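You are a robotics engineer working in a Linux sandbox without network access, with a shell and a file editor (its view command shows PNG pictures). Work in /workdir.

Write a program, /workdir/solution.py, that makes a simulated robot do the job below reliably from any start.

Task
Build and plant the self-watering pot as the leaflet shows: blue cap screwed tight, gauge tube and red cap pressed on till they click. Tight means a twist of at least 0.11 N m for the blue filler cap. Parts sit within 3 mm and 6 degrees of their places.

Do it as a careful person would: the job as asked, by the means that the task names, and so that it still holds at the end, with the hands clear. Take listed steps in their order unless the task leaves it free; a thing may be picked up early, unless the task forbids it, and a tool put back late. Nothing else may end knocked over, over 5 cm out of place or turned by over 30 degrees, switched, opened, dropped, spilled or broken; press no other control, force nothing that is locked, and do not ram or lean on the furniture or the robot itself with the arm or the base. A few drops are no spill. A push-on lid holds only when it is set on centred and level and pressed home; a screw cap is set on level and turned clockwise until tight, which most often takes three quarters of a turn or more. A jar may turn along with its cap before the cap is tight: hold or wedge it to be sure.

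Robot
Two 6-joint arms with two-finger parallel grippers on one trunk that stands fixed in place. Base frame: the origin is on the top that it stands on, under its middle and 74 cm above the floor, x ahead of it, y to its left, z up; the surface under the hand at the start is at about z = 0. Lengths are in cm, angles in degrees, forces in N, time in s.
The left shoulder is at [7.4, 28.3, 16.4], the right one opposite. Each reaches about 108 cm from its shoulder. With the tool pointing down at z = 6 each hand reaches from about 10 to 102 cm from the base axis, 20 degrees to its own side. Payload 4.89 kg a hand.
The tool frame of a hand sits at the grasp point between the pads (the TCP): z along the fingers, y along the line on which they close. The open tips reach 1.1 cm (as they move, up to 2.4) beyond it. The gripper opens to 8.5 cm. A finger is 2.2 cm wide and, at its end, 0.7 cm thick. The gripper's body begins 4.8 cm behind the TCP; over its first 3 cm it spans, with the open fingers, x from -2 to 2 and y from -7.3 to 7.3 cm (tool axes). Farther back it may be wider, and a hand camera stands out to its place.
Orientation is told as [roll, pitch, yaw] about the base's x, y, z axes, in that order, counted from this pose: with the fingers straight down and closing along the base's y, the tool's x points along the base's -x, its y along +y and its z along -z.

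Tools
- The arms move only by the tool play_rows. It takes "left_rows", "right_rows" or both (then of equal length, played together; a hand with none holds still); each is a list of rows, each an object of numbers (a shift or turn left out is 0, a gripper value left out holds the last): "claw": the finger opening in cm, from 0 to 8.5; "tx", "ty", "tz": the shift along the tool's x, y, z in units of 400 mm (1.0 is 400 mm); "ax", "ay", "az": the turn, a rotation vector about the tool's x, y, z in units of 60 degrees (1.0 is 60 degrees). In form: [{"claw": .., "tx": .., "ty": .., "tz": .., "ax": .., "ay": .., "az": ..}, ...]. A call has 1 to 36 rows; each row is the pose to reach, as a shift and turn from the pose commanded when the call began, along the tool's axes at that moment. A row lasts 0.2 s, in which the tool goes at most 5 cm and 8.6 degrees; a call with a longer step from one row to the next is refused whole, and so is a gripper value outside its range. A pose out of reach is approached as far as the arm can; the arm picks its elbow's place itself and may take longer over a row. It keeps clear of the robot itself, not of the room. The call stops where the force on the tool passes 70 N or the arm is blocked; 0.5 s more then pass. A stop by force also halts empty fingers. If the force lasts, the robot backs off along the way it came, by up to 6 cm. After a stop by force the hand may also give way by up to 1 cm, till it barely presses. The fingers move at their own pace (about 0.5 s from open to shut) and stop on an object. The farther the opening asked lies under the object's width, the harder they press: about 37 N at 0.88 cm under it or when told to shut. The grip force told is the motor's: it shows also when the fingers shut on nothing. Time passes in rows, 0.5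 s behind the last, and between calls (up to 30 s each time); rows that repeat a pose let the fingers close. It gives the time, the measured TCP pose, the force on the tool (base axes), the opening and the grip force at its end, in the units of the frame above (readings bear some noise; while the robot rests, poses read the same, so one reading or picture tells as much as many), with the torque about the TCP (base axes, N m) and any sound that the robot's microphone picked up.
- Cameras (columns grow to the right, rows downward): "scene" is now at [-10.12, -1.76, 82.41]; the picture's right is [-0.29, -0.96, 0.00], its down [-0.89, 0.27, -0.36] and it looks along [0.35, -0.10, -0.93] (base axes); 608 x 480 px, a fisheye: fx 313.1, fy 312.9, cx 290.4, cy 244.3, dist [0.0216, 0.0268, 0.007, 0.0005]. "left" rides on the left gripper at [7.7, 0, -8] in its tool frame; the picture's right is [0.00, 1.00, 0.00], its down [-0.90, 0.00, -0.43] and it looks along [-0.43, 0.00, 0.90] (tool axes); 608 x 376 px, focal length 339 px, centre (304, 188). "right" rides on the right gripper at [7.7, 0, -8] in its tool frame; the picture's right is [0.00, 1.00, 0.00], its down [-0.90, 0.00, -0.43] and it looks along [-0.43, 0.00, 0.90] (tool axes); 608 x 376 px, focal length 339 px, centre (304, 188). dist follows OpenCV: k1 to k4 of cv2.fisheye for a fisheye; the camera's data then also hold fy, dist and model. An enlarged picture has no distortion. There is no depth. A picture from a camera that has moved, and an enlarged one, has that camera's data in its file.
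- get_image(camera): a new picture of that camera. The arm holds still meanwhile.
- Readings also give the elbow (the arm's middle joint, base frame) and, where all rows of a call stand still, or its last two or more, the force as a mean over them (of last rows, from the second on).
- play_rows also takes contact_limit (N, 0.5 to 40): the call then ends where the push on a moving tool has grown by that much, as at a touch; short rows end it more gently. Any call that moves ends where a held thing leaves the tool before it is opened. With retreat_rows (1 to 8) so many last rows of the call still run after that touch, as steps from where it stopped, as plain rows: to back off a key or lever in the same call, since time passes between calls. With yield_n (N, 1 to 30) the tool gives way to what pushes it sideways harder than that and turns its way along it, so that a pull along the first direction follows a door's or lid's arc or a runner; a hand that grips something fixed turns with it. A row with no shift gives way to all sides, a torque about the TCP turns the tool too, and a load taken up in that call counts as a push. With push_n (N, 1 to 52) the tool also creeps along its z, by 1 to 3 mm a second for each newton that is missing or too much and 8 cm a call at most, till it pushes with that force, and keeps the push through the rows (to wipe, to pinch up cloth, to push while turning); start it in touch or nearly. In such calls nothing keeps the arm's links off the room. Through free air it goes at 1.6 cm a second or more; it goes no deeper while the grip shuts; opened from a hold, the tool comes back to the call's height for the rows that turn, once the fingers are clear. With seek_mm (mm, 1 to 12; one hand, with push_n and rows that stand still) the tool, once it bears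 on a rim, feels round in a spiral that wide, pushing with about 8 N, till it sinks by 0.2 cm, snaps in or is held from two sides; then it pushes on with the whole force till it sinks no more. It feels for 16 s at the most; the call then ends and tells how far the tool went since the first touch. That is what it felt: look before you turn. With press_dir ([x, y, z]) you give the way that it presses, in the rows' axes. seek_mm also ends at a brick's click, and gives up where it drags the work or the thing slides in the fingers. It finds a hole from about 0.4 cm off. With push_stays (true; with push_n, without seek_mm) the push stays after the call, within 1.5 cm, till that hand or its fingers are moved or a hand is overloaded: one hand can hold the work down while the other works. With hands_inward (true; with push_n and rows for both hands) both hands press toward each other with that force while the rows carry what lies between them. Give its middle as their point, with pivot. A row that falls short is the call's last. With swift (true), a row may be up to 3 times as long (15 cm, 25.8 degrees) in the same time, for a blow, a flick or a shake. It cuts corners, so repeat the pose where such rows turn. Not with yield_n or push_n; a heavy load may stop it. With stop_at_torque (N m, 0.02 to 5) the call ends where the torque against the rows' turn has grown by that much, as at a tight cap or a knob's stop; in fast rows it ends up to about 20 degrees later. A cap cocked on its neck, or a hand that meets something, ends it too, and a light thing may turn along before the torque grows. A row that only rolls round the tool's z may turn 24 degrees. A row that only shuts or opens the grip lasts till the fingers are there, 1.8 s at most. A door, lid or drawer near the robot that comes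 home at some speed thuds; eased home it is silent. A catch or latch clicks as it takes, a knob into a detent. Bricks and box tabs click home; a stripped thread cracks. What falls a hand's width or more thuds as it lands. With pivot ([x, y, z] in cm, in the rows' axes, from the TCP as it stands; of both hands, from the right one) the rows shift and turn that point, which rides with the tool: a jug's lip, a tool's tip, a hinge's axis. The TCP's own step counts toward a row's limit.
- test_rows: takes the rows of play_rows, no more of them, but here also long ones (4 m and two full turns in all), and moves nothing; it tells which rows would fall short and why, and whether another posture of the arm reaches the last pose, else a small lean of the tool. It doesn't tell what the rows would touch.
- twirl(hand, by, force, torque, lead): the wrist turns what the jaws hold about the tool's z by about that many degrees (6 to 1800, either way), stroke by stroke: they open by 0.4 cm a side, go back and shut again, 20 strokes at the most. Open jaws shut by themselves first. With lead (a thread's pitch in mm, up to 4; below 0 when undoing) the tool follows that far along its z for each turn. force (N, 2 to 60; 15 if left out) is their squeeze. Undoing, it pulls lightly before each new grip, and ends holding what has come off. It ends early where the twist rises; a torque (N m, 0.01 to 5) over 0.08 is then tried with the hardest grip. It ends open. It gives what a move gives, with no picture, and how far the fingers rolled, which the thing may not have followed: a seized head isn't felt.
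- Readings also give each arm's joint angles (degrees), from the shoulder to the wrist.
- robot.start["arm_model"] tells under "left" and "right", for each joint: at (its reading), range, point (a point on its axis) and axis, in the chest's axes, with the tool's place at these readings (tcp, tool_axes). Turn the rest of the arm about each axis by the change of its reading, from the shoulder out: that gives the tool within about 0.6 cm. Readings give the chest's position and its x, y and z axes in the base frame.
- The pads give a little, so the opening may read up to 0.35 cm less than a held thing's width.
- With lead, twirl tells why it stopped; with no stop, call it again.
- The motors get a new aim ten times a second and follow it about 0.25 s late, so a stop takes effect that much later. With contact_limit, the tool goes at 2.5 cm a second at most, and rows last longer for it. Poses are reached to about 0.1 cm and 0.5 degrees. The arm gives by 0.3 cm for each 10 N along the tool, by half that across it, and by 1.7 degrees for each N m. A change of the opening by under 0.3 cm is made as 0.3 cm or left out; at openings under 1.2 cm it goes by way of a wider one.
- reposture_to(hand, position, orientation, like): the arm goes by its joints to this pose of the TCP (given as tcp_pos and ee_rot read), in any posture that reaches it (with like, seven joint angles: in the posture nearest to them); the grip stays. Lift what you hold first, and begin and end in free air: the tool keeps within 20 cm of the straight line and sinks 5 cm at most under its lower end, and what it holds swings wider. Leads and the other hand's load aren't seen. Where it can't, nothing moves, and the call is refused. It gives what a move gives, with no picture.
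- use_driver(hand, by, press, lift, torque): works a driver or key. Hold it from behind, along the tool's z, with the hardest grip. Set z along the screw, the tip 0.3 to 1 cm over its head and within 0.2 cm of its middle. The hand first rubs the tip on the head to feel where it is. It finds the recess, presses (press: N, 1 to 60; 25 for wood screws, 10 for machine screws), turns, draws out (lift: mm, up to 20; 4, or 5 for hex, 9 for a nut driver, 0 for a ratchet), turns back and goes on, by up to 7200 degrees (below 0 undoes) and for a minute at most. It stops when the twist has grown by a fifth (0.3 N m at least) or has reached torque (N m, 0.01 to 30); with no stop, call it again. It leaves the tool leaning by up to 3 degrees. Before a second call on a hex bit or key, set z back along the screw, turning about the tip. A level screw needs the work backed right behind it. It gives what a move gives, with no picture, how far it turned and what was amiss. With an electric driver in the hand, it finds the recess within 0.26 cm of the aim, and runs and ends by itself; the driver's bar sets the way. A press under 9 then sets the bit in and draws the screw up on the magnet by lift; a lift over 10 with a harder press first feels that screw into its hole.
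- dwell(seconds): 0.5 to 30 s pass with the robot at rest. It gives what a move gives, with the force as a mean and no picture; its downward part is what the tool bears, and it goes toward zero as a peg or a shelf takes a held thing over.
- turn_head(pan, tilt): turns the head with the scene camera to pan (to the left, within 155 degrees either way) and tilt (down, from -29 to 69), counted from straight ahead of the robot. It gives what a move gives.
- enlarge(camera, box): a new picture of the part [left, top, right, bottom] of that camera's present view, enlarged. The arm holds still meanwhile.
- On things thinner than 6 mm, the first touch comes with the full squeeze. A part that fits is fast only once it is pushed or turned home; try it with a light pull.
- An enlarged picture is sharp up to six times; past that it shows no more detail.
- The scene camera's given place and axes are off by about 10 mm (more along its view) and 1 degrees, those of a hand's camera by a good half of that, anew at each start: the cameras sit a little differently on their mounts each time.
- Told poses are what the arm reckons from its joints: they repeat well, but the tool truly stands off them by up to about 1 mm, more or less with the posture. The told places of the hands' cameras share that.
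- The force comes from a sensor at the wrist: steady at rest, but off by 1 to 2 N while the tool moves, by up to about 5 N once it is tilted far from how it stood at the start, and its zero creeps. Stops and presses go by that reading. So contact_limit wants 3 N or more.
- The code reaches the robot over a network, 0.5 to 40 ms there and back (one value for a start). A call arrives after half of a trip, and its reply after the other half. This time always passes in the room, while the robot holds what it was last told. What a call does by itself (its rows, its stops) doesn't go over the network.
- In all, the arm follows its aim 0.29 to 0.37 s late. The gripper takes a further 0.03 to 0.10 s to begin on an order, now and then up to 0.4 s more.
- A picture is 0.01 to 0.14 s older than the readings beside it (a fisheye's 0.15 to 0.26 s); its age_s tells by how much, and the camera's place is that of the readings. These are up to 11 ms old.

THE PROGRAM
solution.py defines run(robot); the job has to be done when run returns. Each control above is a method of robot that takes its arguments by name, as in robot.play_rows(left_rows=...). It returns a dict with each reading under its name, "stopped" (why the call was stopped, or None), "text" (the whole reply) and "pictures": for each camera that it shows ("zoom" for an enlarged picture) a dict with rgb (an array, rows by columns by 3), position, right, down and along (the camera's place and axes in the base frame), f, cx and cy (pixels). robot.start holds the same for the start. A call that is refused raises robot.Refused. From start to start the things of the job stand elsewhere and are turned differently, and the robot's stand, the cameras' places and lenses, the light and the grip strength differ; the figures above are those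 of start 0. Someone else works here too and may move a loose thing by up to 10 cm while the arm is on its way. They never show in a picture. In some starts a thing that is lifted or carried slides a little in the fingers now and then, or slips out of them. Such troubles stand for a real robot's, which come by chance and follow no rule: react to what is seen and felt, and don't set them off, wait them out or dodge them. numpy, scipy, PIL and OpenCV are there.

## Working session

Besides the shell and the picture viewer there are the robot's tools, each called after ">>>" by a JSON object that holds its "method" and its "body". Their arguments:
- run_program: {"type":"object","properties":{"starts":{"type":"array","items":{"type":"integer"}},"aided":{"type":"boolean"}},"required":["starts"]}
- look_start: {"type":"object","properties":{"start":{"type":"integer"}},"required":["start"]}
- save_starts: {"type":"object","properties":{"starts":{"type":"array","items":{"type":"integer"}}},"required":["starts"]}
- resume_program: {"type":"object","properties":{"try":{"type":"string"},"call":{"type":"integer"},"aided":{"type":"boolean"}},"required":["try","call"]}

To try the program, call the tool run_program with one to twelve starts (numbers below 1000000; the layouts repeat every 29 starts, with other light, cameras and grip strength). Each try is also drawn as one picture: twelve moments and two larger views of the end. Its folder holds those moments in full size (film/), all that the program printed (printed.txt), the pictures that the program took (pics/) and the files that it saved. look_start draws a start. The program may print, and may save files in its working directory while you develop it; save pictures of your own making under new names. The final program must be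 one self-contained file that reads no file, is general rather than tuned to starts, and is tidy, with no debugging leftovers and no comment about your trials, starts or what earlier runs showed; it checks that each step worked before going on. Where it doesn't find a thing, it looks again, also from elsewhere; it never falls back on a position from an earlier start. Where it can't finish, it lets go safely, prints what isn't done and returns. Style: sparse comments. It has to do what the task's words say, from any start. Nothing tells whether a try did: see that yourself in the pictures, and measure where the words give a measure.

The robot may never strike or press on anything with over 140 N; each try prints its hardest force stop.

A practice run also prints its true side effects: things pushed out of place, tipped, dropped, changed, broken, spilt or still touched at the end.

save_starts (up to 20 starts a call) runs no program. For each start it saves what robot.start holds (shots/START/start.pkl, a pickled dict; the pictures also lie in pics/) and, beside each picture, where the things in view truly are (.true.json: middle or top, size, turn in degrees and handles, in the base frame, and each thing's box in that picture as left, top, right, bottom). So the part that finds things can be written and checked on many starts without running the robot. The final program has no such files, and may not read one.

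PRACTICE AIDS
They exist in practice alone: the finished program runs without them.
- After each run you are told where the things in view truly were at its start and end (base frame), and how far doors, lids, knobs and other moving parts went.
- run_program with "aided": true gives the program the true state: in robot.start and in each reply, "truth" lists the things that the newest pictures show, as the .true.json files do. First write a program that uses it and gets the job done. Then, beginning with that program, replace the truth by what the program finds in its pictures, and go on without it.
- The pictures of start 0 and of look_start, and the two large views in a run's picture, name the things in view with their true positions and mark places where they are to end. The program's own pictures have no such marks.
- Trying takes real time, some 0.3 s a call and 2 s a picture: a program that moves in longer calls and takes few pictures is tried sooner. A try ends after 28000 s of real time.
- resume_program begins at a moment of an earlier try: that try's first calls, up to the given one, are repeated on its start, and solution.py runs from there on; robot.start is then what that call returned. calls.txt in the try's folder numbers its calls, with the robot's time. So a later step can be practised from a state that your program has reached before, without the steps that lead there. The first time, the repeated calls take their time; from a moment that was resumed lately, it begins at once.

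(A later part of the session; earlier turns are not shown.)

```bash
cd /workdir && ls && wc -l src/*.py && cat dev/build.sh && cat dev/x1.py dev/x4.py dev/trace.py
```

```text
dev
pics
runs
shots
solution.py
src
start0
   92 src/a_head.py
  124 src/b_shape.py
   69 src/c_kit.py
  164 src/d_view.py
  104 src/e_find.py
  155 src/f_arm.py
  308 src/g_scene.py
  529 src/h_job.py
 1545 total
#!/bin/bash
# build.sh [extra files...]
cd /workdir; cat src/*.py "$@" > solution.py; python3 -c "import ast;ast.parse(open('solution.py').read())" && wc -l solution.py

_print = print
def print(*a, **k):
    _print(*a, **k)
    if not k: log("PRINT", *a)
_lower = Job.lower
def _l(self):
    try: _lower(self)
    finally:
        if self.part: log("rest", self.part.name, "%.2f" % self.height())
Job.lower = _l
_install = Job.install
def _i(self, part):
    log("==", part.name); _install(self, part)
Job.install = _i

# exercise by start number SPxxx: S=1 topple part P where it stands, S=2 drop part P on the way, S=3 wrong belief of the tank
_NO = int((re.findall(r"start(\d+)", _os.getcwd()) or [0])[-1])
_S, _P, _RG = _NO // 10000 % 10, _NO // 1000 % 10, np.random.default_rng(_NO)
_KEYS = ["wick", "float", "deck", "strainer", "blue filler", "gauge tube", "red gauge", "inner pot", "alocasia"]
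_TRUTH = {}
_call2 = Rig.call
def _c2(self, name, **k):
    o = _call2(self, name, **k)
    for t in o.get("truth") or []: _TRUTH[t["name"]] = t
    return o
Rig.call = _c2
def _truth(i): return next(("%s yaw %s tilt %s z %s" % (t["centre"], t["yaw"], t["tilt"], t["foot_top_z"]) for n, t in _TRUTH.items() if _KEYS[i] in n), "?")
_find = Job.find
def _f(self, part, *a, **k):
    try: _find(self, part, *a, **k)
    finally: log("FOUND", part.name, None if part.pose is None else (apply(part.pose, part.shape.ball[0]), round(tilt_of(part.pose))), "TRUE", _truth(self.scene.parts.index(part)))
Job.find = _f
_go = Arm.go; _DROP = dict(shape=None, n=0)
def _g2(self, goal, claw=None, **k):
    if self.load and self.load[0][0] is _DROP["shape"] and gap(goal, self.tool) > 1.5:
        _DROP["n"] -= 1
        if _DROP["n"] < 0 or gap(goal, self.tool) > 12:
            _DROP["shape"] = None; P = self.path(self.tool, goal, 1.0); w = self.width
            _go(self, P[_RG.integers(len(P))], **k); self.play([self.tool] * 3, w + .7); self.play([self.tool] * 5, max(0, w - 1.2))
            log("DROPPED at", self.tool[:3, 3]); raise Trouble("slipped")
    _go(self, goal, claw, **k)
Arm.go = _g2
def _spill(job, off):
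    arm = job.arm; w = arm.width; _go(arm, shifted(arm.tool, off))
    arm.play([arm.tool] * 3, w + .7); arm.play([shifted(arm.tool, z * UP) for z in (1, 3, 6, 8, 8)], w + .7); arm.grip(max(0, w - 1.2))
    log("SPILLED", off); raise Trouble("slipped")
def _off(lo, hi, z):
    a = _RG.uniform(0, 6.28); return np.r_[_RG.uniform(lo, hi) * np.array([np.cos(a), np.sin(a)]), z]
_ARMED = [None]; _lw = Job.lower; _tk = Job.take
def _lw2(self):
    if _S == 4 and self.part is _ARMED[0]: _ARMED[0] = None; _spill(self, _off(.5, 1.3, -2.2))
    _lw(self)
def _tk2(self, *a):
    _tk(self, *a)
    if _S == 5 and self.part is _ARMED[0]: _ARMED[0] = None; _spill(self, _off(.5, 1.2, _RG.uniform(0, 1.5)))
Job.lower, Job.take = _lw2, _tk2
def _topple(job, part):
    arm = max(job.rig.arms, key=lambda a: a.side * part.pose[1, 3]); job.use(arm); old = part.pose
    src = Site(job.scene, part, part.pose); G = choose_grasp(arm, src, Seat(job.scene, part)); job.take(part, src, G)
    a = _RG.uniform(0, 6.28); d = np.array([np.cos(a), np.sin(a), 0]); T = arm.tool
    _go(arm, shifted(T, 1.5 * UP)); arm.move(pose(T[:3, 3] + 1.5 * UP + d * _RG.uniform(2, 6), turn(np.cross(d, UP) * -_RG.uniform(20, 35)) @ T[:3, :3]))
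    arm.grip(part.width + 2); job.part, arm.load, part.pose = None, [], old
    _go(arm, shifted(arm.tool, 12 * UP)); log("TOPPLED")
def run(robot):
    job = Job(robot); job.prepare(); sc = job.scene; log(_os.getcwd(), _NO)
    try:
        for i, part in enumerate(sc.parts[:_P + 1]):
            if i == _P:
                _ARMED[0] = part
                for _ in range(3 * (_S == 1)):
                    try: _topple(job, part); break
                    except Lost as t: job.recover(t); job.find(part); break
                if _S == 2: _DROP.update(shape=part.shape, n=_RG.choice([0, 1, 5, 5]))
                if _S == 3: sc.shift_assembly(sc.tank.pose @ flat(*_RG.uniform(-6, 6, 2), 0, _RG.uniform(-20, 20)) @ inv(sc.tank.pose))
            job.install(part)
        print("OK")
    except Trouble as t: print("FAILED", t)
    job.leave()


# dev tracing
import time as _time, os as _os, pickle as _pickle, sys as _sys
_os.makedirs("ov", exist_ok=True)
_LOG = open("log.txt", "w"); _N = [0]; _RIG = [None]; _FITS = []
np.set_printoptions(precision=2, suppress=True, linewidth=170)
def log(*a):
    t = _RIG[0].readings["time"] if _RIG[0] else 0
    print("%6.1f" % t, *a, file=_LOG, flush=True)
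_NAMES = {id(v): k for k, v in list(globals().items()) if isinstance(v, Shape)}
_Scene = Scene.__init__
def _si(self):
    _Scene(self)
    for i, p in enumerate(self.parts): _NAMES.setdefault(id(p.mouth), "M%d" % i)
Scene.__init__ = _si
_NAMES.update({id(h): "H%d" % i for i, h in enumerate(HOLDERS)})
def _pack(v):
    return dict(jpg=cv2.imencode(".jpg", v.rgb, [1, 95])[1], f=v.f, cx=v.centre[0] + .5, cy=v.centre[1] + .5, tool=v.tool, pose=v.pose,
                width=2 * (v.blockers[0][0].boxes[0][0][1] + .08), load=[(_NAMES.get(id(s)), X) for s, X in v.blockers[1:]])
_fit = fit
def fit(shape, T, views, leeway, reach=0.5, others=(), *a, **k):
    T2, q = _fit(shape, T, views, leeway, reach, others, *a, **k)
    f = _sys._getframe(1); who = f.f_code.co_name
    if who == "examine": who = f.f_back.f_code.co_name + str(len(views))
    if who.startswith("<") or who in ("tank_in",): return T2, q
    v = views[-1]; _N[0] += 1
    im = np.ascontiguousarray(v.rgb[..., ::-1]).copy()
    p = Probe(v, shape, T2, .1, others)
    if len(p.points):
        tr = p.nearest(np.zeros(len(p.points)), max(.025, 1.2 * p.pixel))[1]
        for (x, y), t in zip(v.project(p.points), tr):
            cv2.circle(im, (int(round(x * 16)), int(round(y * 16))), 14, (0, 255, 0) if t > .3 else (255, 0, 255), -1, cv2.LINE_AA, 4)
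    name = _NAMES.get(id(shape), "?")
    _pickle.dump(dict(shape=name, T=T, T2=T2, leeway=leeway, reach=reach, a=a, k=k, others=[(_NAMES.get(id(s)), X) for s, X in others],
                      views=[_pack(x) for x in views]), open("ov/%03d.pkl" % _N[0], "wb"))
    cv2.putText(im, "%d %s %s q%.2f" % (_N[0], who, name, q), (4, 20), 0, .7, (0, 255, 255), 2)
    cv2.imwrite("ov/%03d.jpg" % _N[0], im)
    d = T2[:3, 3] - T[:3, 3]; r = turn_vector(T2[:3, :3] @ T[:3, :3].T)
    if who == "check_hold": d, r = d @ v.tool[:3, :3], r @ v.tool[:3, :3]
    log("#%d" % _N[0], who, name, "q%.2f p%.2f n%d" % (q, v.painted(shape, T2, others), len(p.points)), "at", T2[:3, 3], "d", d, "r", r.round(1), "t%.0f" % tilt_of(T2))
    return T2, q
_call = Rig.call
def _logged(self, name, **k):
    _RIG[0] = self
    o = _call(self, name, **k)
    if name in ("play_rows", "twirl"):
        h = k.get("hand") or ("left" if "left_rows" in k else "right")
        extra = {a: b for a, b in k.items() if not a.endswith("_rows")}
        snd = [l for l in o["text"].split("\n") if not l.startswith(("time", "left_", "right_", "chest", "head pan", "left joints", "right joints", "stopped"))]
        if extra or o["stopped"] or snd:
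            log(" ", h[0], name, extra, "tcp", np.array(o[h + "_tcp_pos"]), "F", np.array(o[h + "_contact_force"]), "M", np.array(o[h + "_moment"]), "w", o[h + "_width"], (o["stopped"] or "")[:110], *snd)
    return o
Rig.call = _logged
_choose = choose_grasp
def choose_grasp(arm, source, target):
    t = _time.process_time(); G = _choose(arm, source, target)
    if G is None: log("no grasp", arm.name, source.part.name)
    else:
        T = source.pose @ G
        log("grasp", source.part.name, arm.name, type(target).__name__, "%.0f>%.0f" % (tilt_of(source.pose), tilt_of(target.pose)), "lean %.0f yaw %.0f twist %.0f room %.2f" % (angle(T[:3, 2], -UP), yaw_of(T[:3, :3]), arm.twist(T), source.room(T)), "G", G[:3, 3], "%.1fs" % (_time.process_time() - t))
    return G
_ce = camera_error
def camera_error(v, t):
    o = _ce(v, t); log("camera", o[0][:3, 3], turn_vector(o[0][:3, :3]), "tank", o[1][:2, 3], "%.1f misfit %.3f" % (heading(o[1][:3, 0]), o[2])); return o
_grip = Arm.grip
def _g(self, w):
    _grip(self, w); log("  grip %.2f ->" % w, self.width, self.reading("grasp_force"), "F", np.array(self.reading("contact_force")))
Arm.grip = _g
_call3 = Rig.call; _TF = open("tests.txt", "w")
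def _c3(self, name, **k):
    o = _call3(self, name, **k)
    if name == "test_rows":
        a = self.arms["right_rows" in k]; r = list(k.values())[0]; n = len(r); r = r[-1]
        T = a.tool @ pose([40 * r["t" + c] for c in "xyz"], turn([60 * r["a" + c] for c in "xyz"]))
        _print("%.1f" % self.readings["time"], a.name, T[:3, 3].round(1), "dir", T[:3, 2].round(2), "far %.1f twist %.0f n%d" % (a.wrist(T)[0], a.twist(T), n), o["text"].replace("\n", " ")[:330], file=_TF, flush=True)
    return o
Rig.call = _c3
_fnd = Job.plan
def _pl(self, part):
    sc = self.scene
    _pickle.dump(dict(part=sc.parts.index(part), poses=[(p.pose, p.placed) for p in [sc.tank, *sc.parts]], trays=sc.trays, holders=[(HOLDERS.index(s), T) for s, T in sc.holders]), open("ov/scene_%04d.pkl" % self.rig.readings["time"], "wb"))
    return _fnd(self, part)
Job.plan = _pl
```

```bash
cd /workdir && cat src/h_job.py
```

```text
# ---------------------------------------------------------------- the job

ANY_TILT = range(0, 181, 20)


class Lost(Trouble):
    """A part is not where it was."""

    def __init__(self, part):
        super().__init__(f"the {part.name} is not where it was")
        self.part = part


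class Job:
    """One hand works at a time; part is what it holds, and held is that part's pose in the tool's axes."""

    def __init__(self, robot):
        self.rig, self.scene = Rig(robot), Scene()
        self.arm, self.part, self.held = self.rig.arms[-1], None, None

    # ------------------------------------------------------------ getting about

    def hang(self, T):
        """The corners of the hand and the points of its load, with the tool at T."""
        return apply(T, np.vstack([hand_corners(hand_boxes(self.arm.width)),
                                   *(apply(held, shape.cloud[::7]) for shape, held in self.arm.load)]))

    def travel(self, goal, claw=None):
        """Goes to goal over the top of everything in the way."""
        arm, start = self.arm, self.arm.tool
        height = min(start[2, 3], goal[2, 3])
        if self.scene.things():
            skyline = self.scene.skyline(self.part)
            for T in [start, *arm.path(start, goal)]:
                X = self.hang(pose((*T[:2, 3], 0), T[:3, :3]))
                low = X[X[:, 2] < X[:, 2].min() + 6]
                under = ((skyline[:, :2] > low[:, :2].min(0) - 2) & (skyline[:, :2] < low[:, :2].max(0) + 2)).all(1)
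                height = max(height, skyline[under, 2].max(initial=0) + 1.5 - X[:, 2].min(), 1 - self.scene.headroom(X))
        if start[2, 3] < height - 0.3:
            arm.go(shifted(start, (height - start[2, 3]) * UP))
        if goal[2, 3] < height - 0.3:
            arm.go(shifted(goal, (height - goal[2, 3]) * UP), claw)
        arm.go(goal, claw)

    def lookout(self, x, y, height=46):
        """Looks straight down from this height, with the other hand if the place is too far over."""
        if y * self.arm.side < -15:
            self.use(next(arm for arm in self.rig.arms if arm is not self.arm))
        self.travel(self.arm.eyeing(np.r_[np.clip((x, y), *LOOKOUTS), 0], height, 0), None if self.part else 8.5)

    def park(self):
        self.lookout(38, 46 * self.arm.side, 68)

    def use(self, arm):
        if arm is not self.arm:
            self.park()
            self.arm = arm

    # ------------------------------------------------------------ looking

    def calibrate(self):
        """Finds the tank and learns from it how this hand's camera truly sits."""
        arm, tank, heights = self.arm, self.scene.tank, np.arange(-2, 3) * 0.75
        for y in (0, 8, -8, 0):
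            self.lookout(34, y)
            views = [arm.picture()]
            T, quality = tank_in(views[0], heights=2.4 * heights)
            if quality < 0.35:
                continue
            tanks, middle = [T], T[:3, 3] * (1, 1, 0) + 4.3 * UP
            for yaw, lean, distance, aside in ((-110, 0, 29, 0), (-30, 22, 26, 8), (-30, 22, 26, -8), (60, 0, 27, 0)):
                arm.go(arm.eyeing(middle, distance, arm.side * yaw, lean, aside))
                views.append(arm.picture(middle, 11))
                tanks.append(tank_in(views[-1], [heading(T[:3, 0])], T[2, 3] + heights)[0])
            error, T, misfit = camera_error(views, tanks)
            if misfit < 0.12:
                arm.mount, tank.pose = arm.mount @ error, T
                return
        raise Trouble("the tank was not found")

    def find_tank(self):
        scene = self.scene
        inside = (COLLARS, pose(scene.deck.seat)) if scene.deck.placed else (SOCKETS, np.eye(4))
        for x, y in ((34, 0), (30, 10), (30, -10), (26, 0)):
            self.lookout(x, y)
            view = self.arm.picture()
            T, quality = tank_in(view, inside=inside)
            if quality > 0.4 and view.shows(apply(T, TANK.points)).mean() > 0.5:
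                scene.shift_assembly(level(T, 0) @ inv(scene.tank.pose))
                return
        raise Trouble("the tank was not found")

    def note_furniture(self):
        """Looks for the tray and the holders on this hand's side."""
        scene, side = self.scene, self.arm.side
        self.lookout(34, 30 * side)
        view = self.arm.picture()
        score, T = Plan(view, 0.25).search(TRAY, np.eye(4), range(-30, 31, 2), 1)[0]
        if score > 0.5:
            scene.trays = [other for other in scene.trays if other[1, 3] * side < 0]
            scene.trays.append(fit(TRAY, T, [view], (0.2, 0.2, 0, 0, 0, 1), 0.5)[0])
        scene.holders = [(shape, T) for shape, T in scene.holders if T[1, 3] * side < 0]
        for _, T in Plan(view, 0.125).search(HOLDERS[1], flat(0, 0, TRAY_FLOOR), count=12, apart=2):
            if scene.floor(T[:3, 3]) == TRAY_FLOOR:
                self.note_holder(self.arm.picture(T[:3, 3], 3), T)
        return view

    def note_holder(self, view, T):
        fits = [(shape, *fit(shape, T, [view], (0.2, 0.2, 0, 0, 0, 0), 0.6)) for shape in HOLDERS]
        shape, T, quality = max(fits, key=lambda found: found[2])
        if quality > 0.55 and view.painted(shape, T) > 0.25 and all(gap(T, other) > 2 for _, other in self.scene.holders):
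            self.scene.holders.append((shape, T))

    def close_up(self, part, T, shift):
        middle, radius = part.shape.ball
        return self.arm.picture(apply(T, middle), radius + 2.3 * shift + 0.6)

    def examine(self, part, T, views, shift, colour=0.35, propped=False):
        """Fits a loose part near T; the quality also drops where the colour is wrong."""
        lying, others = 30 < tilt_of(T) < 150, self.scene.things(part, near=T)
        if propped or part is self.scene.deck or len(views) > 1:
            leeway = np.array([1, 1, 1.5, 10, 10, 6])
        else:
            leeway = np.array([1, 1, 0, 0, 12 * lying, 16 * (lying or part.keyed)])
        leeway[3] += 60 * (lying and part.keyed)
        axes = turn(heading(T[:3, 2]) * UP)
        T, quality = fit(part.shape, T, views, shift * leeway, 0.1 + 2.3 * shift, others, part.shape.ball[0], axes)
        return T, quality * min(1, np.mean([view.painted(part.shape, T, others) for view in views]) / colour)

    def guesses(self, part, view, tilts=(0,), levels=(0.3,)):
        """The likeliest poses of a part at one of the tilts, on or over a floor near one of the levels."""
        scene, deck = self.scene, part is self.scene.deck
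        taken = [apply(T, (*centre, shape.ball[0][2])) for shape, T in scene.things(part)
                 if shape not in HOLDERS for centre, _ in shape.lathes]
        lookalikes = [apply(scene.tank.pose, corners_of(box)) for box in TANK_WALLS if part.shape in (WICK, TUBE)]
        lookalikes += [apply(T, shape.points) for shape, T in scene.holders if part.shape.clear]
        plan, found = Plan(view, 0.25 if deck else 0.2 if part.keyed else 0.125, lookalikes), []
        for tilt, z in product(tilts, levels):
            yaws = range(0, 360, 6 if deck else 10) if part.keyed or tilt % 180 else [0]
            for score, T in plan.search(part.shape, shifted(part.rest(tilt), (z + 0.8 * deck) * UP), yaws, 5, 1.5):
                middle = apply(T, part.shape.ball[0])
                rise = float(scene.floor(middle)) - z
                free = abs(rise) < 1 and all(np.hypot(*(middle - X)[:2]) > 1.2 for X in taken)
                T = shifted(T, view.on_plane(view.project(middle), middle[2] + rise * (abs(rise) < 1)) - middle)
                shown = view.shows(apply(T, part.shape.points), scene.things(part, near=T)).mean() > 0.45
                if score > 0.08 and (deck or shown and middle[0] < scene.back and (free or tilts is ANY_TILT)):
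                    found.append((T, score))
        return [T for T, _ in sorted(found, key=lambda guess: -guess[1])[:16]]

    def held_upright(self, part, view):
        """The poses that a part would have in the holders that fit it."""
        return [T for shape, T in self.scene.holders if shape is part.holder and view.shows(T[None, :3, 3])[0]]

    def survey(self, part, view):
        """Looks for a part that stands in its holder or on its own."""
        for favour, guesses in ((2, self.held_upright(part, view)), (1, self.guesses(part, view))):
            for T in guesses if part.certainty < 0.65 else ():
                T, quality = self.examine(part, T, [self.close_up(part, T, 0.27)], 0.27)
                if favour * quality > max(0.4, part.certainty):
                    part.pose, part.certainty = T, favour * quality
                if part.certainty >= 0.65:
                    return

    def confirm(self, part, T, views):
        """Fits a part to two views; if that is not convincing, it tries other heights, and then other tilts."""
        middle, best = pose(part.shape.ball[0]), self.examine(part, T, views, 0.4)
        sight = unit((T @ middle - views[0].pose)[:3, 3])
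        if best[1] < 0.65:
            best = best_fit([best, *(self.examine(part, shifted(T, far * sight), views, 0.4) for far in (-2.4, -1.2, 1.2))])
        if best[1] < 0.65:
            turns = [*np.eye(3) * 12, *np.eye(3) * -12, (180, 0, 0)]
            starts = [best[0] @ middle @ pose(R=turn(by)) @ inv(middle) for by in turns]
            best = best_fit([best, *(self.examine(part, start, views, 0.4) for start in starts)])
        return best

    def sightings(self, part, tilts):
        """The best places where the part seems to lie in the present view, each checked from a second side."""
        scene, view, found = self.scene, self.arm.picture(), []
        levels = (0.3, DECK_TOP) if scene.deck.placed or part is scene.deck else (0.3,)
        shift = 0.45 if tilts is ANY_TILT else 0.27
        for T in [*self.held_upright(part, view), *self.guesses(part, view, tilts, levels)]:
            near = self.close_up(part, T, shift)
            T, quality = self.examine(part, T, [near], shift, propped=tilts is ANY_TILT)
            if quality > 0.3:
                found.append((quality, T, near))
        for _, T, first in sorted(found, key=lambda sighting: -sighting[0])[:4]:
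            x, y = T[:2, 3]
            sides = np.clip((y - 11, y + 11), *LOOKOUTS[:, 1])
            self.lookout(x, max(sides, key=lambda side: abs(side - first.pose[1, 3])), 32)
            T, quality = self.confirm(part, T, [first, self.close_up(part, T, 0.7)])
            yield (level(T) if tilt_of(T) < 8 and part is not scene.deck else T), quality

    def find(self, part):
        """Looks for a part on its seat and around the hand, and then all over the table; it may lean on something."""
        x, y = self.arm.tool[:2, 3]
        self.lookout(x, y, 34)
        if np.hypot(*((x, y) - part.home[:2, 3])) < 10 and self.inspect(part):
            return
        near, far = [(x, y, 34), (x - 6, y + 9, 40), (x + 6, y - 9, 40)], [(34, 30, 46), (34, 0, 46), (34, -30, 46)]
        best = 0.4
        for spots, tilts in product((near, far), ((0, *part.tilts), ANY_TILT)):
            for spot in spots:
                self.lookout(*spot)
                for T, quality in self.sightings(part, tilts):
                    if quality > best:
                        best, part.pose = quality, T
                    if best > 0.6:
                        return
            if best > 0.5 and tilts is ANY_TILT:
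                return
        if part.pose is None:
            raise Trouble(f"the {part.name} was not found")

    def refit(self, part, shift, colour):
        T, quality = self.examine(part, part.pose, [self.close_up(part, part.pose, shift)], shift, colour)
        if quality < 0.3:
            raise Lost(part)
        part.pose = T

    def track_assembly(self):
        """Corrects the assembly's place by a wide view of it, unless the load hides it."""
        scene, tank, view = self.scene, self.scene.tank, self.arm.picture()
        others = scene.things(tank, *(part for part in scene.parts if part.placed and not part.shape.clear), near=tank.pose)
        if view.shows(apply(tank.pose, TANK.points), [(TANK, tank.pose)]).mean() > 0.08:
            T, quality = fit(scene.assembly(), tank.pose, [view], (0.4, 0.4, 0, 0, 0, 2), 1.0, others)
            if quality < 0.4:
                raise Lost(tank)
            scene.shift_assembly(T @ inv(tank.pose))

    def track_mouth(self, part, view):
        """Corrects the assembly's place by a close view of the part's mouth, if enough of that shows."""
        scene, base = self.scene, part.base
        others = [thing for thing in scene.things(near=base.pose) if thing[0] is not part.mouth]
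        if view.shows(part.marks, others).mean() > 0.35:
            T, quality = fit(part.mouth, base.pose, [view], (0.1, 0.1, 0, 0, 0, 0.3 * (part is scene.deck)), 0.3, others)
            if quality > 0.35:
                scene.shift_assembly(T @ inv(base.pose))

    def inspect(self, part):
        """Looks for the part on its seat and tells whether it is there, fastened or not."""
        self.track_assembly()
        middle, radius = part.shape.ball
        view, others = self.arm.picture(apply(part.home, middle), radius + 2), self.scene.things(part, near=part.home)
        fits = [fit(part.shape, shifted(part.home, rise * UP), [view], (0.08, 0.08, 0.25, 1, 1, 2 * part.keyed), 0.6, others)
                for rise in (0, 0.8)]
        T, quality = max(fits, key=lambda found: found[1] - 0.2 * gap(found[0], part.home))
        part.pose = T if quality > 0.4 and view.painted(part.shape, T, others) > 0.1 else None
        return part.pose is not None

    # ------------------------------------------------------------ holding

    def plan(self, part):
        """Picks the arm, the grasp and where the part goes."""
        scene, source = self.scene, Site(self.scene, part, part.pose)
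        for aim, endwise in part.ways():
            part.endwise = endwise
            for arm in sorted(self.rig.arms, key=lambda arm: -arm.side * part.pose[1, 3] - 12 * (arm is self.arm)):
                self.use(arm)
                target = Seat(scene, part) if aim is None else Clearing(scene, part, arm, aim)
                G = choose_grasp(arm, source, target)
                if G is not None:
                    return source, G, target
        part.pose = None
        raise Trouble(f"no way to grip the {part.name}")

    def take(self, part, source, G):
        arm = self.arm
        spare = next((spare for spare in (2.4, 1.6) if source.room(part.pose @ G, spare) > 0.4), 0.8)
        top = apply(part.pose, part.shape.cloud)[:, 2].max()
        rise = max(3.0, top + 1.5 - self.hang(part.pose @ G)[:, 2].min() + tip_depth(part.span) - tip_depth(arm.width)) * UP
        self.travel(shifted(part.pose @ G, rise), max(part.span + spare, 1.4))
        self.refit(part, 0.3, 0.25)
        arm.go(shifted(part.pose @ G, rise))
        if arm.push(rise[2], 5) and gap(arm.tool, part.pose @ G) > 0.2:
            arm.failed.append(part.pose @ G)
            raise Lost(part)
        self.refit(part, 0.1, 0.05)
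        arm.go(part.pose @ G)
        arm.grip(max(0, part.span - 1.2))
        self.part, self.held, part.pose = part, inv(arm.tool) @ part.pose, None
        arm.load = [(part.shape, self.held)]
        if self.holding():
            arm.go(shifted(arm.tool, 1.8 * UP), step=0.6)
        self.check_hold()

    def holding(self):
        return self.part is not None and max(0.1, self.part.span - 0.5) < self.arm.width < self.part.span + 0.25

    def check_hold(self, view=None):
        """Measures how the part sits in the jaws, where it may have slid; tells whether it was made out."""
        arm, part = self.arm, self.part
        if not self.holding():
            raise Lost(part)
        was, (middle, radius) = arm.tool @ self.held, part.shape.ball
        view = copy(view or arm.picture(apply(was, middle), radius + 0.8))
        view.blockers = view.blockers[:1]
        pivot = apply(inv(self.held), (0, 0, tip_depth(part.span) - 0.5))
        others, axes = self.scene.things(near=was), arm.tool[:3, :3]
        T, quality = fit(part.shape, was, [view], (0.15, 0.08, 0.08, 0.4, 1.5, 0.7 * part.keyed), 0.4, others, pivot, axes)
        if quality < 0.55 or gap(T, was) > 0.1:
            leeway, plumb = (0.06, 0.06, 0.25, 0.6, 4, 1.5 * part.keyed), turn(heading(axes[:, 0]) * UP)
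            starts = [shifted(was, rise * UP) for rise in (-1.1, -0.6, -0.2, 0.3, 0.7, 1.1)]
            slid = [fit(part.shape, start, [view], leeway, 0.7, others, pivot, plumb) for start in starts]
            T, quality = best_fit([(T, quality - 0.02), *slid])
        if quality > 0.35:
            self.held = inv(view.tool) @ T
            arm.load = [(part.shape, self.held)]
        return quality > 0.35

    def let_go(self):
        arm, part = self.arm, self.part
        part.pose = arm.tool @ self.held
        arm.grip(max(part.span + 0.8, 1.4))
        self.part, arm.load = None, []
        inside = apply(self.held, part.shape.cloud)
        depth = tip_depth(part.span) - inside[np.abs(inside[:, 0]) < 1.5, 2].min(initial=0)
        arm.go(arm.tool @ pose((0, 0, -max(2.5, depth + 1.2))), step=1.0)

    def set_down(self, clearing):
        arm = self.arm
        clearing.pose = shifted(clearing.pose, 0.6 * UP)
        T = clearing.best(arm, inv(self.held))
        if T is None:
            raise Trouble(f"no way to set the {self.part.name} down")
        goal = T @ self.held
        self.travel(shifted(T, 2 * UP))
        self.check_hold()
        arm.go(shifted(goal, 0.8 * UP) @ inv(self.held))
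        arm.push(3.2, 3)
        part = self.part
        self.let_go()
        middle, tilt = apply(part.pose, part.shape.ball[0]), tilt_of(clearing.pose)
        yaw = heading(part.pose[:3, 2] if 0 < tilt < 180 else part.pose[:3, 0])
        part.pose = flat(*middle[:2], clearing.spot[2, 3], yaw) @ part.rest(tilt)

    # ------------------------------------------------------------ fitting

    def over_seat(self, height):
        """The tool's pose that has the held part this high over its seat, turned as little as need be."""
        home, R = self.part.home, (self.arm.tool @ self.held)[:3, :3]
        return pose(home[:3, 3] + height * UP, home[:3, :3] if self.part.keyed else swing(R[:, 2], UP) @ R) @ inv(self.held)

    def height(self):
        """How high the held part is over its seat."""
        return (self.arm.tool @ self.held)[2, 3] - self.part.home[2, 3]

    def sight(self):
        """Looks at the held part and the mouth under it."""
        arm, part = self.arm, self.part
        middle, radius = part.shape.ball
        held, mouth = apply(arm.tool @ self.held, middle), part.marks.mean(0)
        view = arm.picture((held + mouth) / 2, max(radius + 1, (radius + np.linalg.norm(held - mouth)) / 2 + 1.5))
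        self.check_hold(view)
        view.blockers[1:] = arm.load
        self.track_mouth(part, view)

    def align(self, height):
        for _ in range(4):
            self.sight()
            goal = self.over_seat(height)
            if gap(goal, self.arm.tool) < 0.05:
                break
            self.arm.go(goal)

    def lower(self):
        """Feeds the held part in till it rests on its seat; where it catches, it is pushed and then felt in."""
        arm, part = self.arm, self.part
        for entry in part.entries:
            if entry is not part.entries[0] and arm.push(self.height() - entry - 0.4, 4):
                break
            self.align(entry + 0.4)
        else:
            arm.push(self.height() + 0.4, 4)
        if self.height() > part.slack:
            self.check_hold()
        if self.height() > part.slack:
            arm.push(self.height() + 0.5, 9)
        for _ in range(2):
            if self.height() > part.slack and self.holding():
                arm.play([arm.tool] * 3, push_n=9, seek_mm=2.5, press_dir=(-UP @ arm.tool[:3, :3]).tolist())
        if not self.holding():
            raise Lost(part)
        if self.height() > max(part.slack, part.entries[-1] - 0.45):
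            raise Trouble(f"the {part.name} is caught {self.height():.1f} cm over its seat")

    def set_on(self, seat):
        """Carries the held part to its seat and, unless it has slid on the way, sets it on and lets go."""
        arm, part, scene = self.arm, self.part, self.scene
        planned, T = self.held, seat.best(arm, inv(self.held))
        if T is not None:
            self.travel(shifted(T, (part.entries[0] + 3) * UP))
            self.track_assembly()
        if T is None or not self.check_hold():
            return self.set_down(Clearing(scene, part, arm, 0))
        if gap(planned, self.held) > 0.3:
            return
        self.rig.clicked = False
        self.lower()
        if part in (scene.tube, scene.red):
            arm.push(self.height() + 1.0, 24)
            part.fast = self.rig.clicked
        self.let_go()
        self.inspect(part)

    def press(self, part):
        """Pushes a part home with the shut finger tips; tells whether it clicked."""
        arm, top = self.arm, part.shape.cloud[:, 2].max()
        T = pose(apply(part.home, (top + tip_depth(1.1)) * UP), aimed(yaw_of(arm.tool[:3, :3])))
        self.travel(shifted(T, 1.2 * UP), 0)
        self.rig.clicked = False
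        for force in (26, 38):
            if not self.rig.clicked:
                arm.push(arm.tool[2, 3] - T[2, 3] + 1.4, force)
        arm.go(shifted(T, 3 * UP), 4, step=1.0)
        return self.rig.clicked

    def screw(self, cap):
        """Runs the cap down its thread, then tightens it while bearing down, which holds the tank."""
        arm, G = self.arm, pose((0, 0, cap.lowest + tip_depth(cap.width)), FINGERS_DOWN)
        T = min((cap.home @ cap.spun(yaw) @ G for yaw in YAWS), key=lambda T: abs(arm.twist(T) - 50))
        self.travel(shifted(T, 4 * UP), cap.width + 1.6)
        for turns in range(8):
            arm.go(shifted(T, max(0.0, 0.6 - 0.2 * turns) * UP), step=0.5)
            if "stopped:" in self.rig.call("twirl", hand=arm.name, by=360, force=15, torque=0.06, lead=2.0)["text"]:
                break
        arm.go(T, step=0.5)
        idle, tight = arm.reading("moment")[2], False
        arm.grip(0)
        for _ in range(12):
            if not tight:
                arm.play([arm.tool @ flat(0, 0, 0, 0.8 * i) for i in (1, 2, 3, 4, 4, 4)], push_n=12)
                tight = arm.reading("moment")[2] - idle > TIGHT
        arm.play([arm.tool @ pose((0, 0, -0.36))] * 3)
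        arm.grip(cap.width + 1.2)
        arm.go(shifted(arm.tool, 3.2 * UP), step=1.0)
        return tight

    # ------------------------------------------------------------ the steps

    def prepare(self):
        scene = self.scene
        for arm in self.rig.arms:
            arm.go(shifted(arm.tool, (37 - arm.tool[2, 3]) * UP))
        for arm in self.rig.arms:
            self.use(arm)
            self.calibrate()
            view = self.note_furniture()
            for part in sorted(scene.parts, key=lambda part: -part.width):
                self.survey(part, view)

    def advance(self, part):
        """Takes the next step that brings this part toward its place."""
        scene = self.scene
        if self.part:
            self.set_on(Seat(scene, part))
        elif part.pose is None:
            self.find(part)
        elif not part.near_home(part.pose, part.slack + 0.05):
            if part.fast:
                raise Lost(part)
            source, G, target = self.plan(part)
            self.take(part, source, G)
            (self.set_on if isinstance(target, Seat) else self.set_down)(target)
        elif part in (scene.blue, scene.tube, scene.red) and not part.fast:
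            part.fast = self.screw(part) if part is scene.blue else self.press(part)
            self.inspect(part)
        elif part.near_home(part.pose, 0.3):
            part.pose, part.placed = level(part.pose, part.home[2, 3]) if part.keyed else part.home, True
        else:
            raise Lost(part)

    def recover(self, trouble):
        """Backs off after a mishap and brings what is known up to date."""
        arm = self.arm
        if self.part and not self.holding():
            self.part, arm.load = None, []
            arm.grip(arm.width + 2)
        arm.move(shifted(arm.tool, 4 * UP), step=1.0)
        if isinstance(trouble, Lost):
            if trouble.part is self.scene.tank:
                self.find_tank()
            else:
                trouble.part.pose = None

    def install(self, part):
        troubles = []
        for _ in range(20):
            try:
                self.advance(part)
            except Trouble as trouble:
                print(f"{part.name}: {trouble}")
                if not isinstance(trouble, Lost) and (self.holding() or not self.part):
                    troubles.append(re.sub(r"\d", "", str(trouble)))
                if troubles and troubles.count(troubles[-1]) == 3:
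                    break
                self.recover(trouble)
            if part.placed:
                return
        raise Trouble(f"the {part.name} would not go on")

    def leave(self):
        """Sets down what is still held and takes the hand away."""
        if self.holding():
            try:
                self.set_down(Clearing(self.scene, self.part, self.arm, 0))
            except Trouble:
                if self.holding():
                    self.arm.push(self.arm.tool[2, 3], 4)
                    self.let_go()
        self.part, self.arm.load = None, []
        self.park()


def run(robot):
    job = Job(robot)
    try:
        job.prepare()
        for part in job.scene.parts:
            job.install(part)
    except Trouble as trouble:
        print(f"Giving up: {trouble}.")
    try:
        job.leave()
    except Trouble as trouble:
        print(f"The hand is not parked: {trouble}.")
    left = [part.name for part in job.scene.parts if not part.placed]
    print(f"Not done: {', '.join(left)}." if left else "The pot is built and planted.")
```

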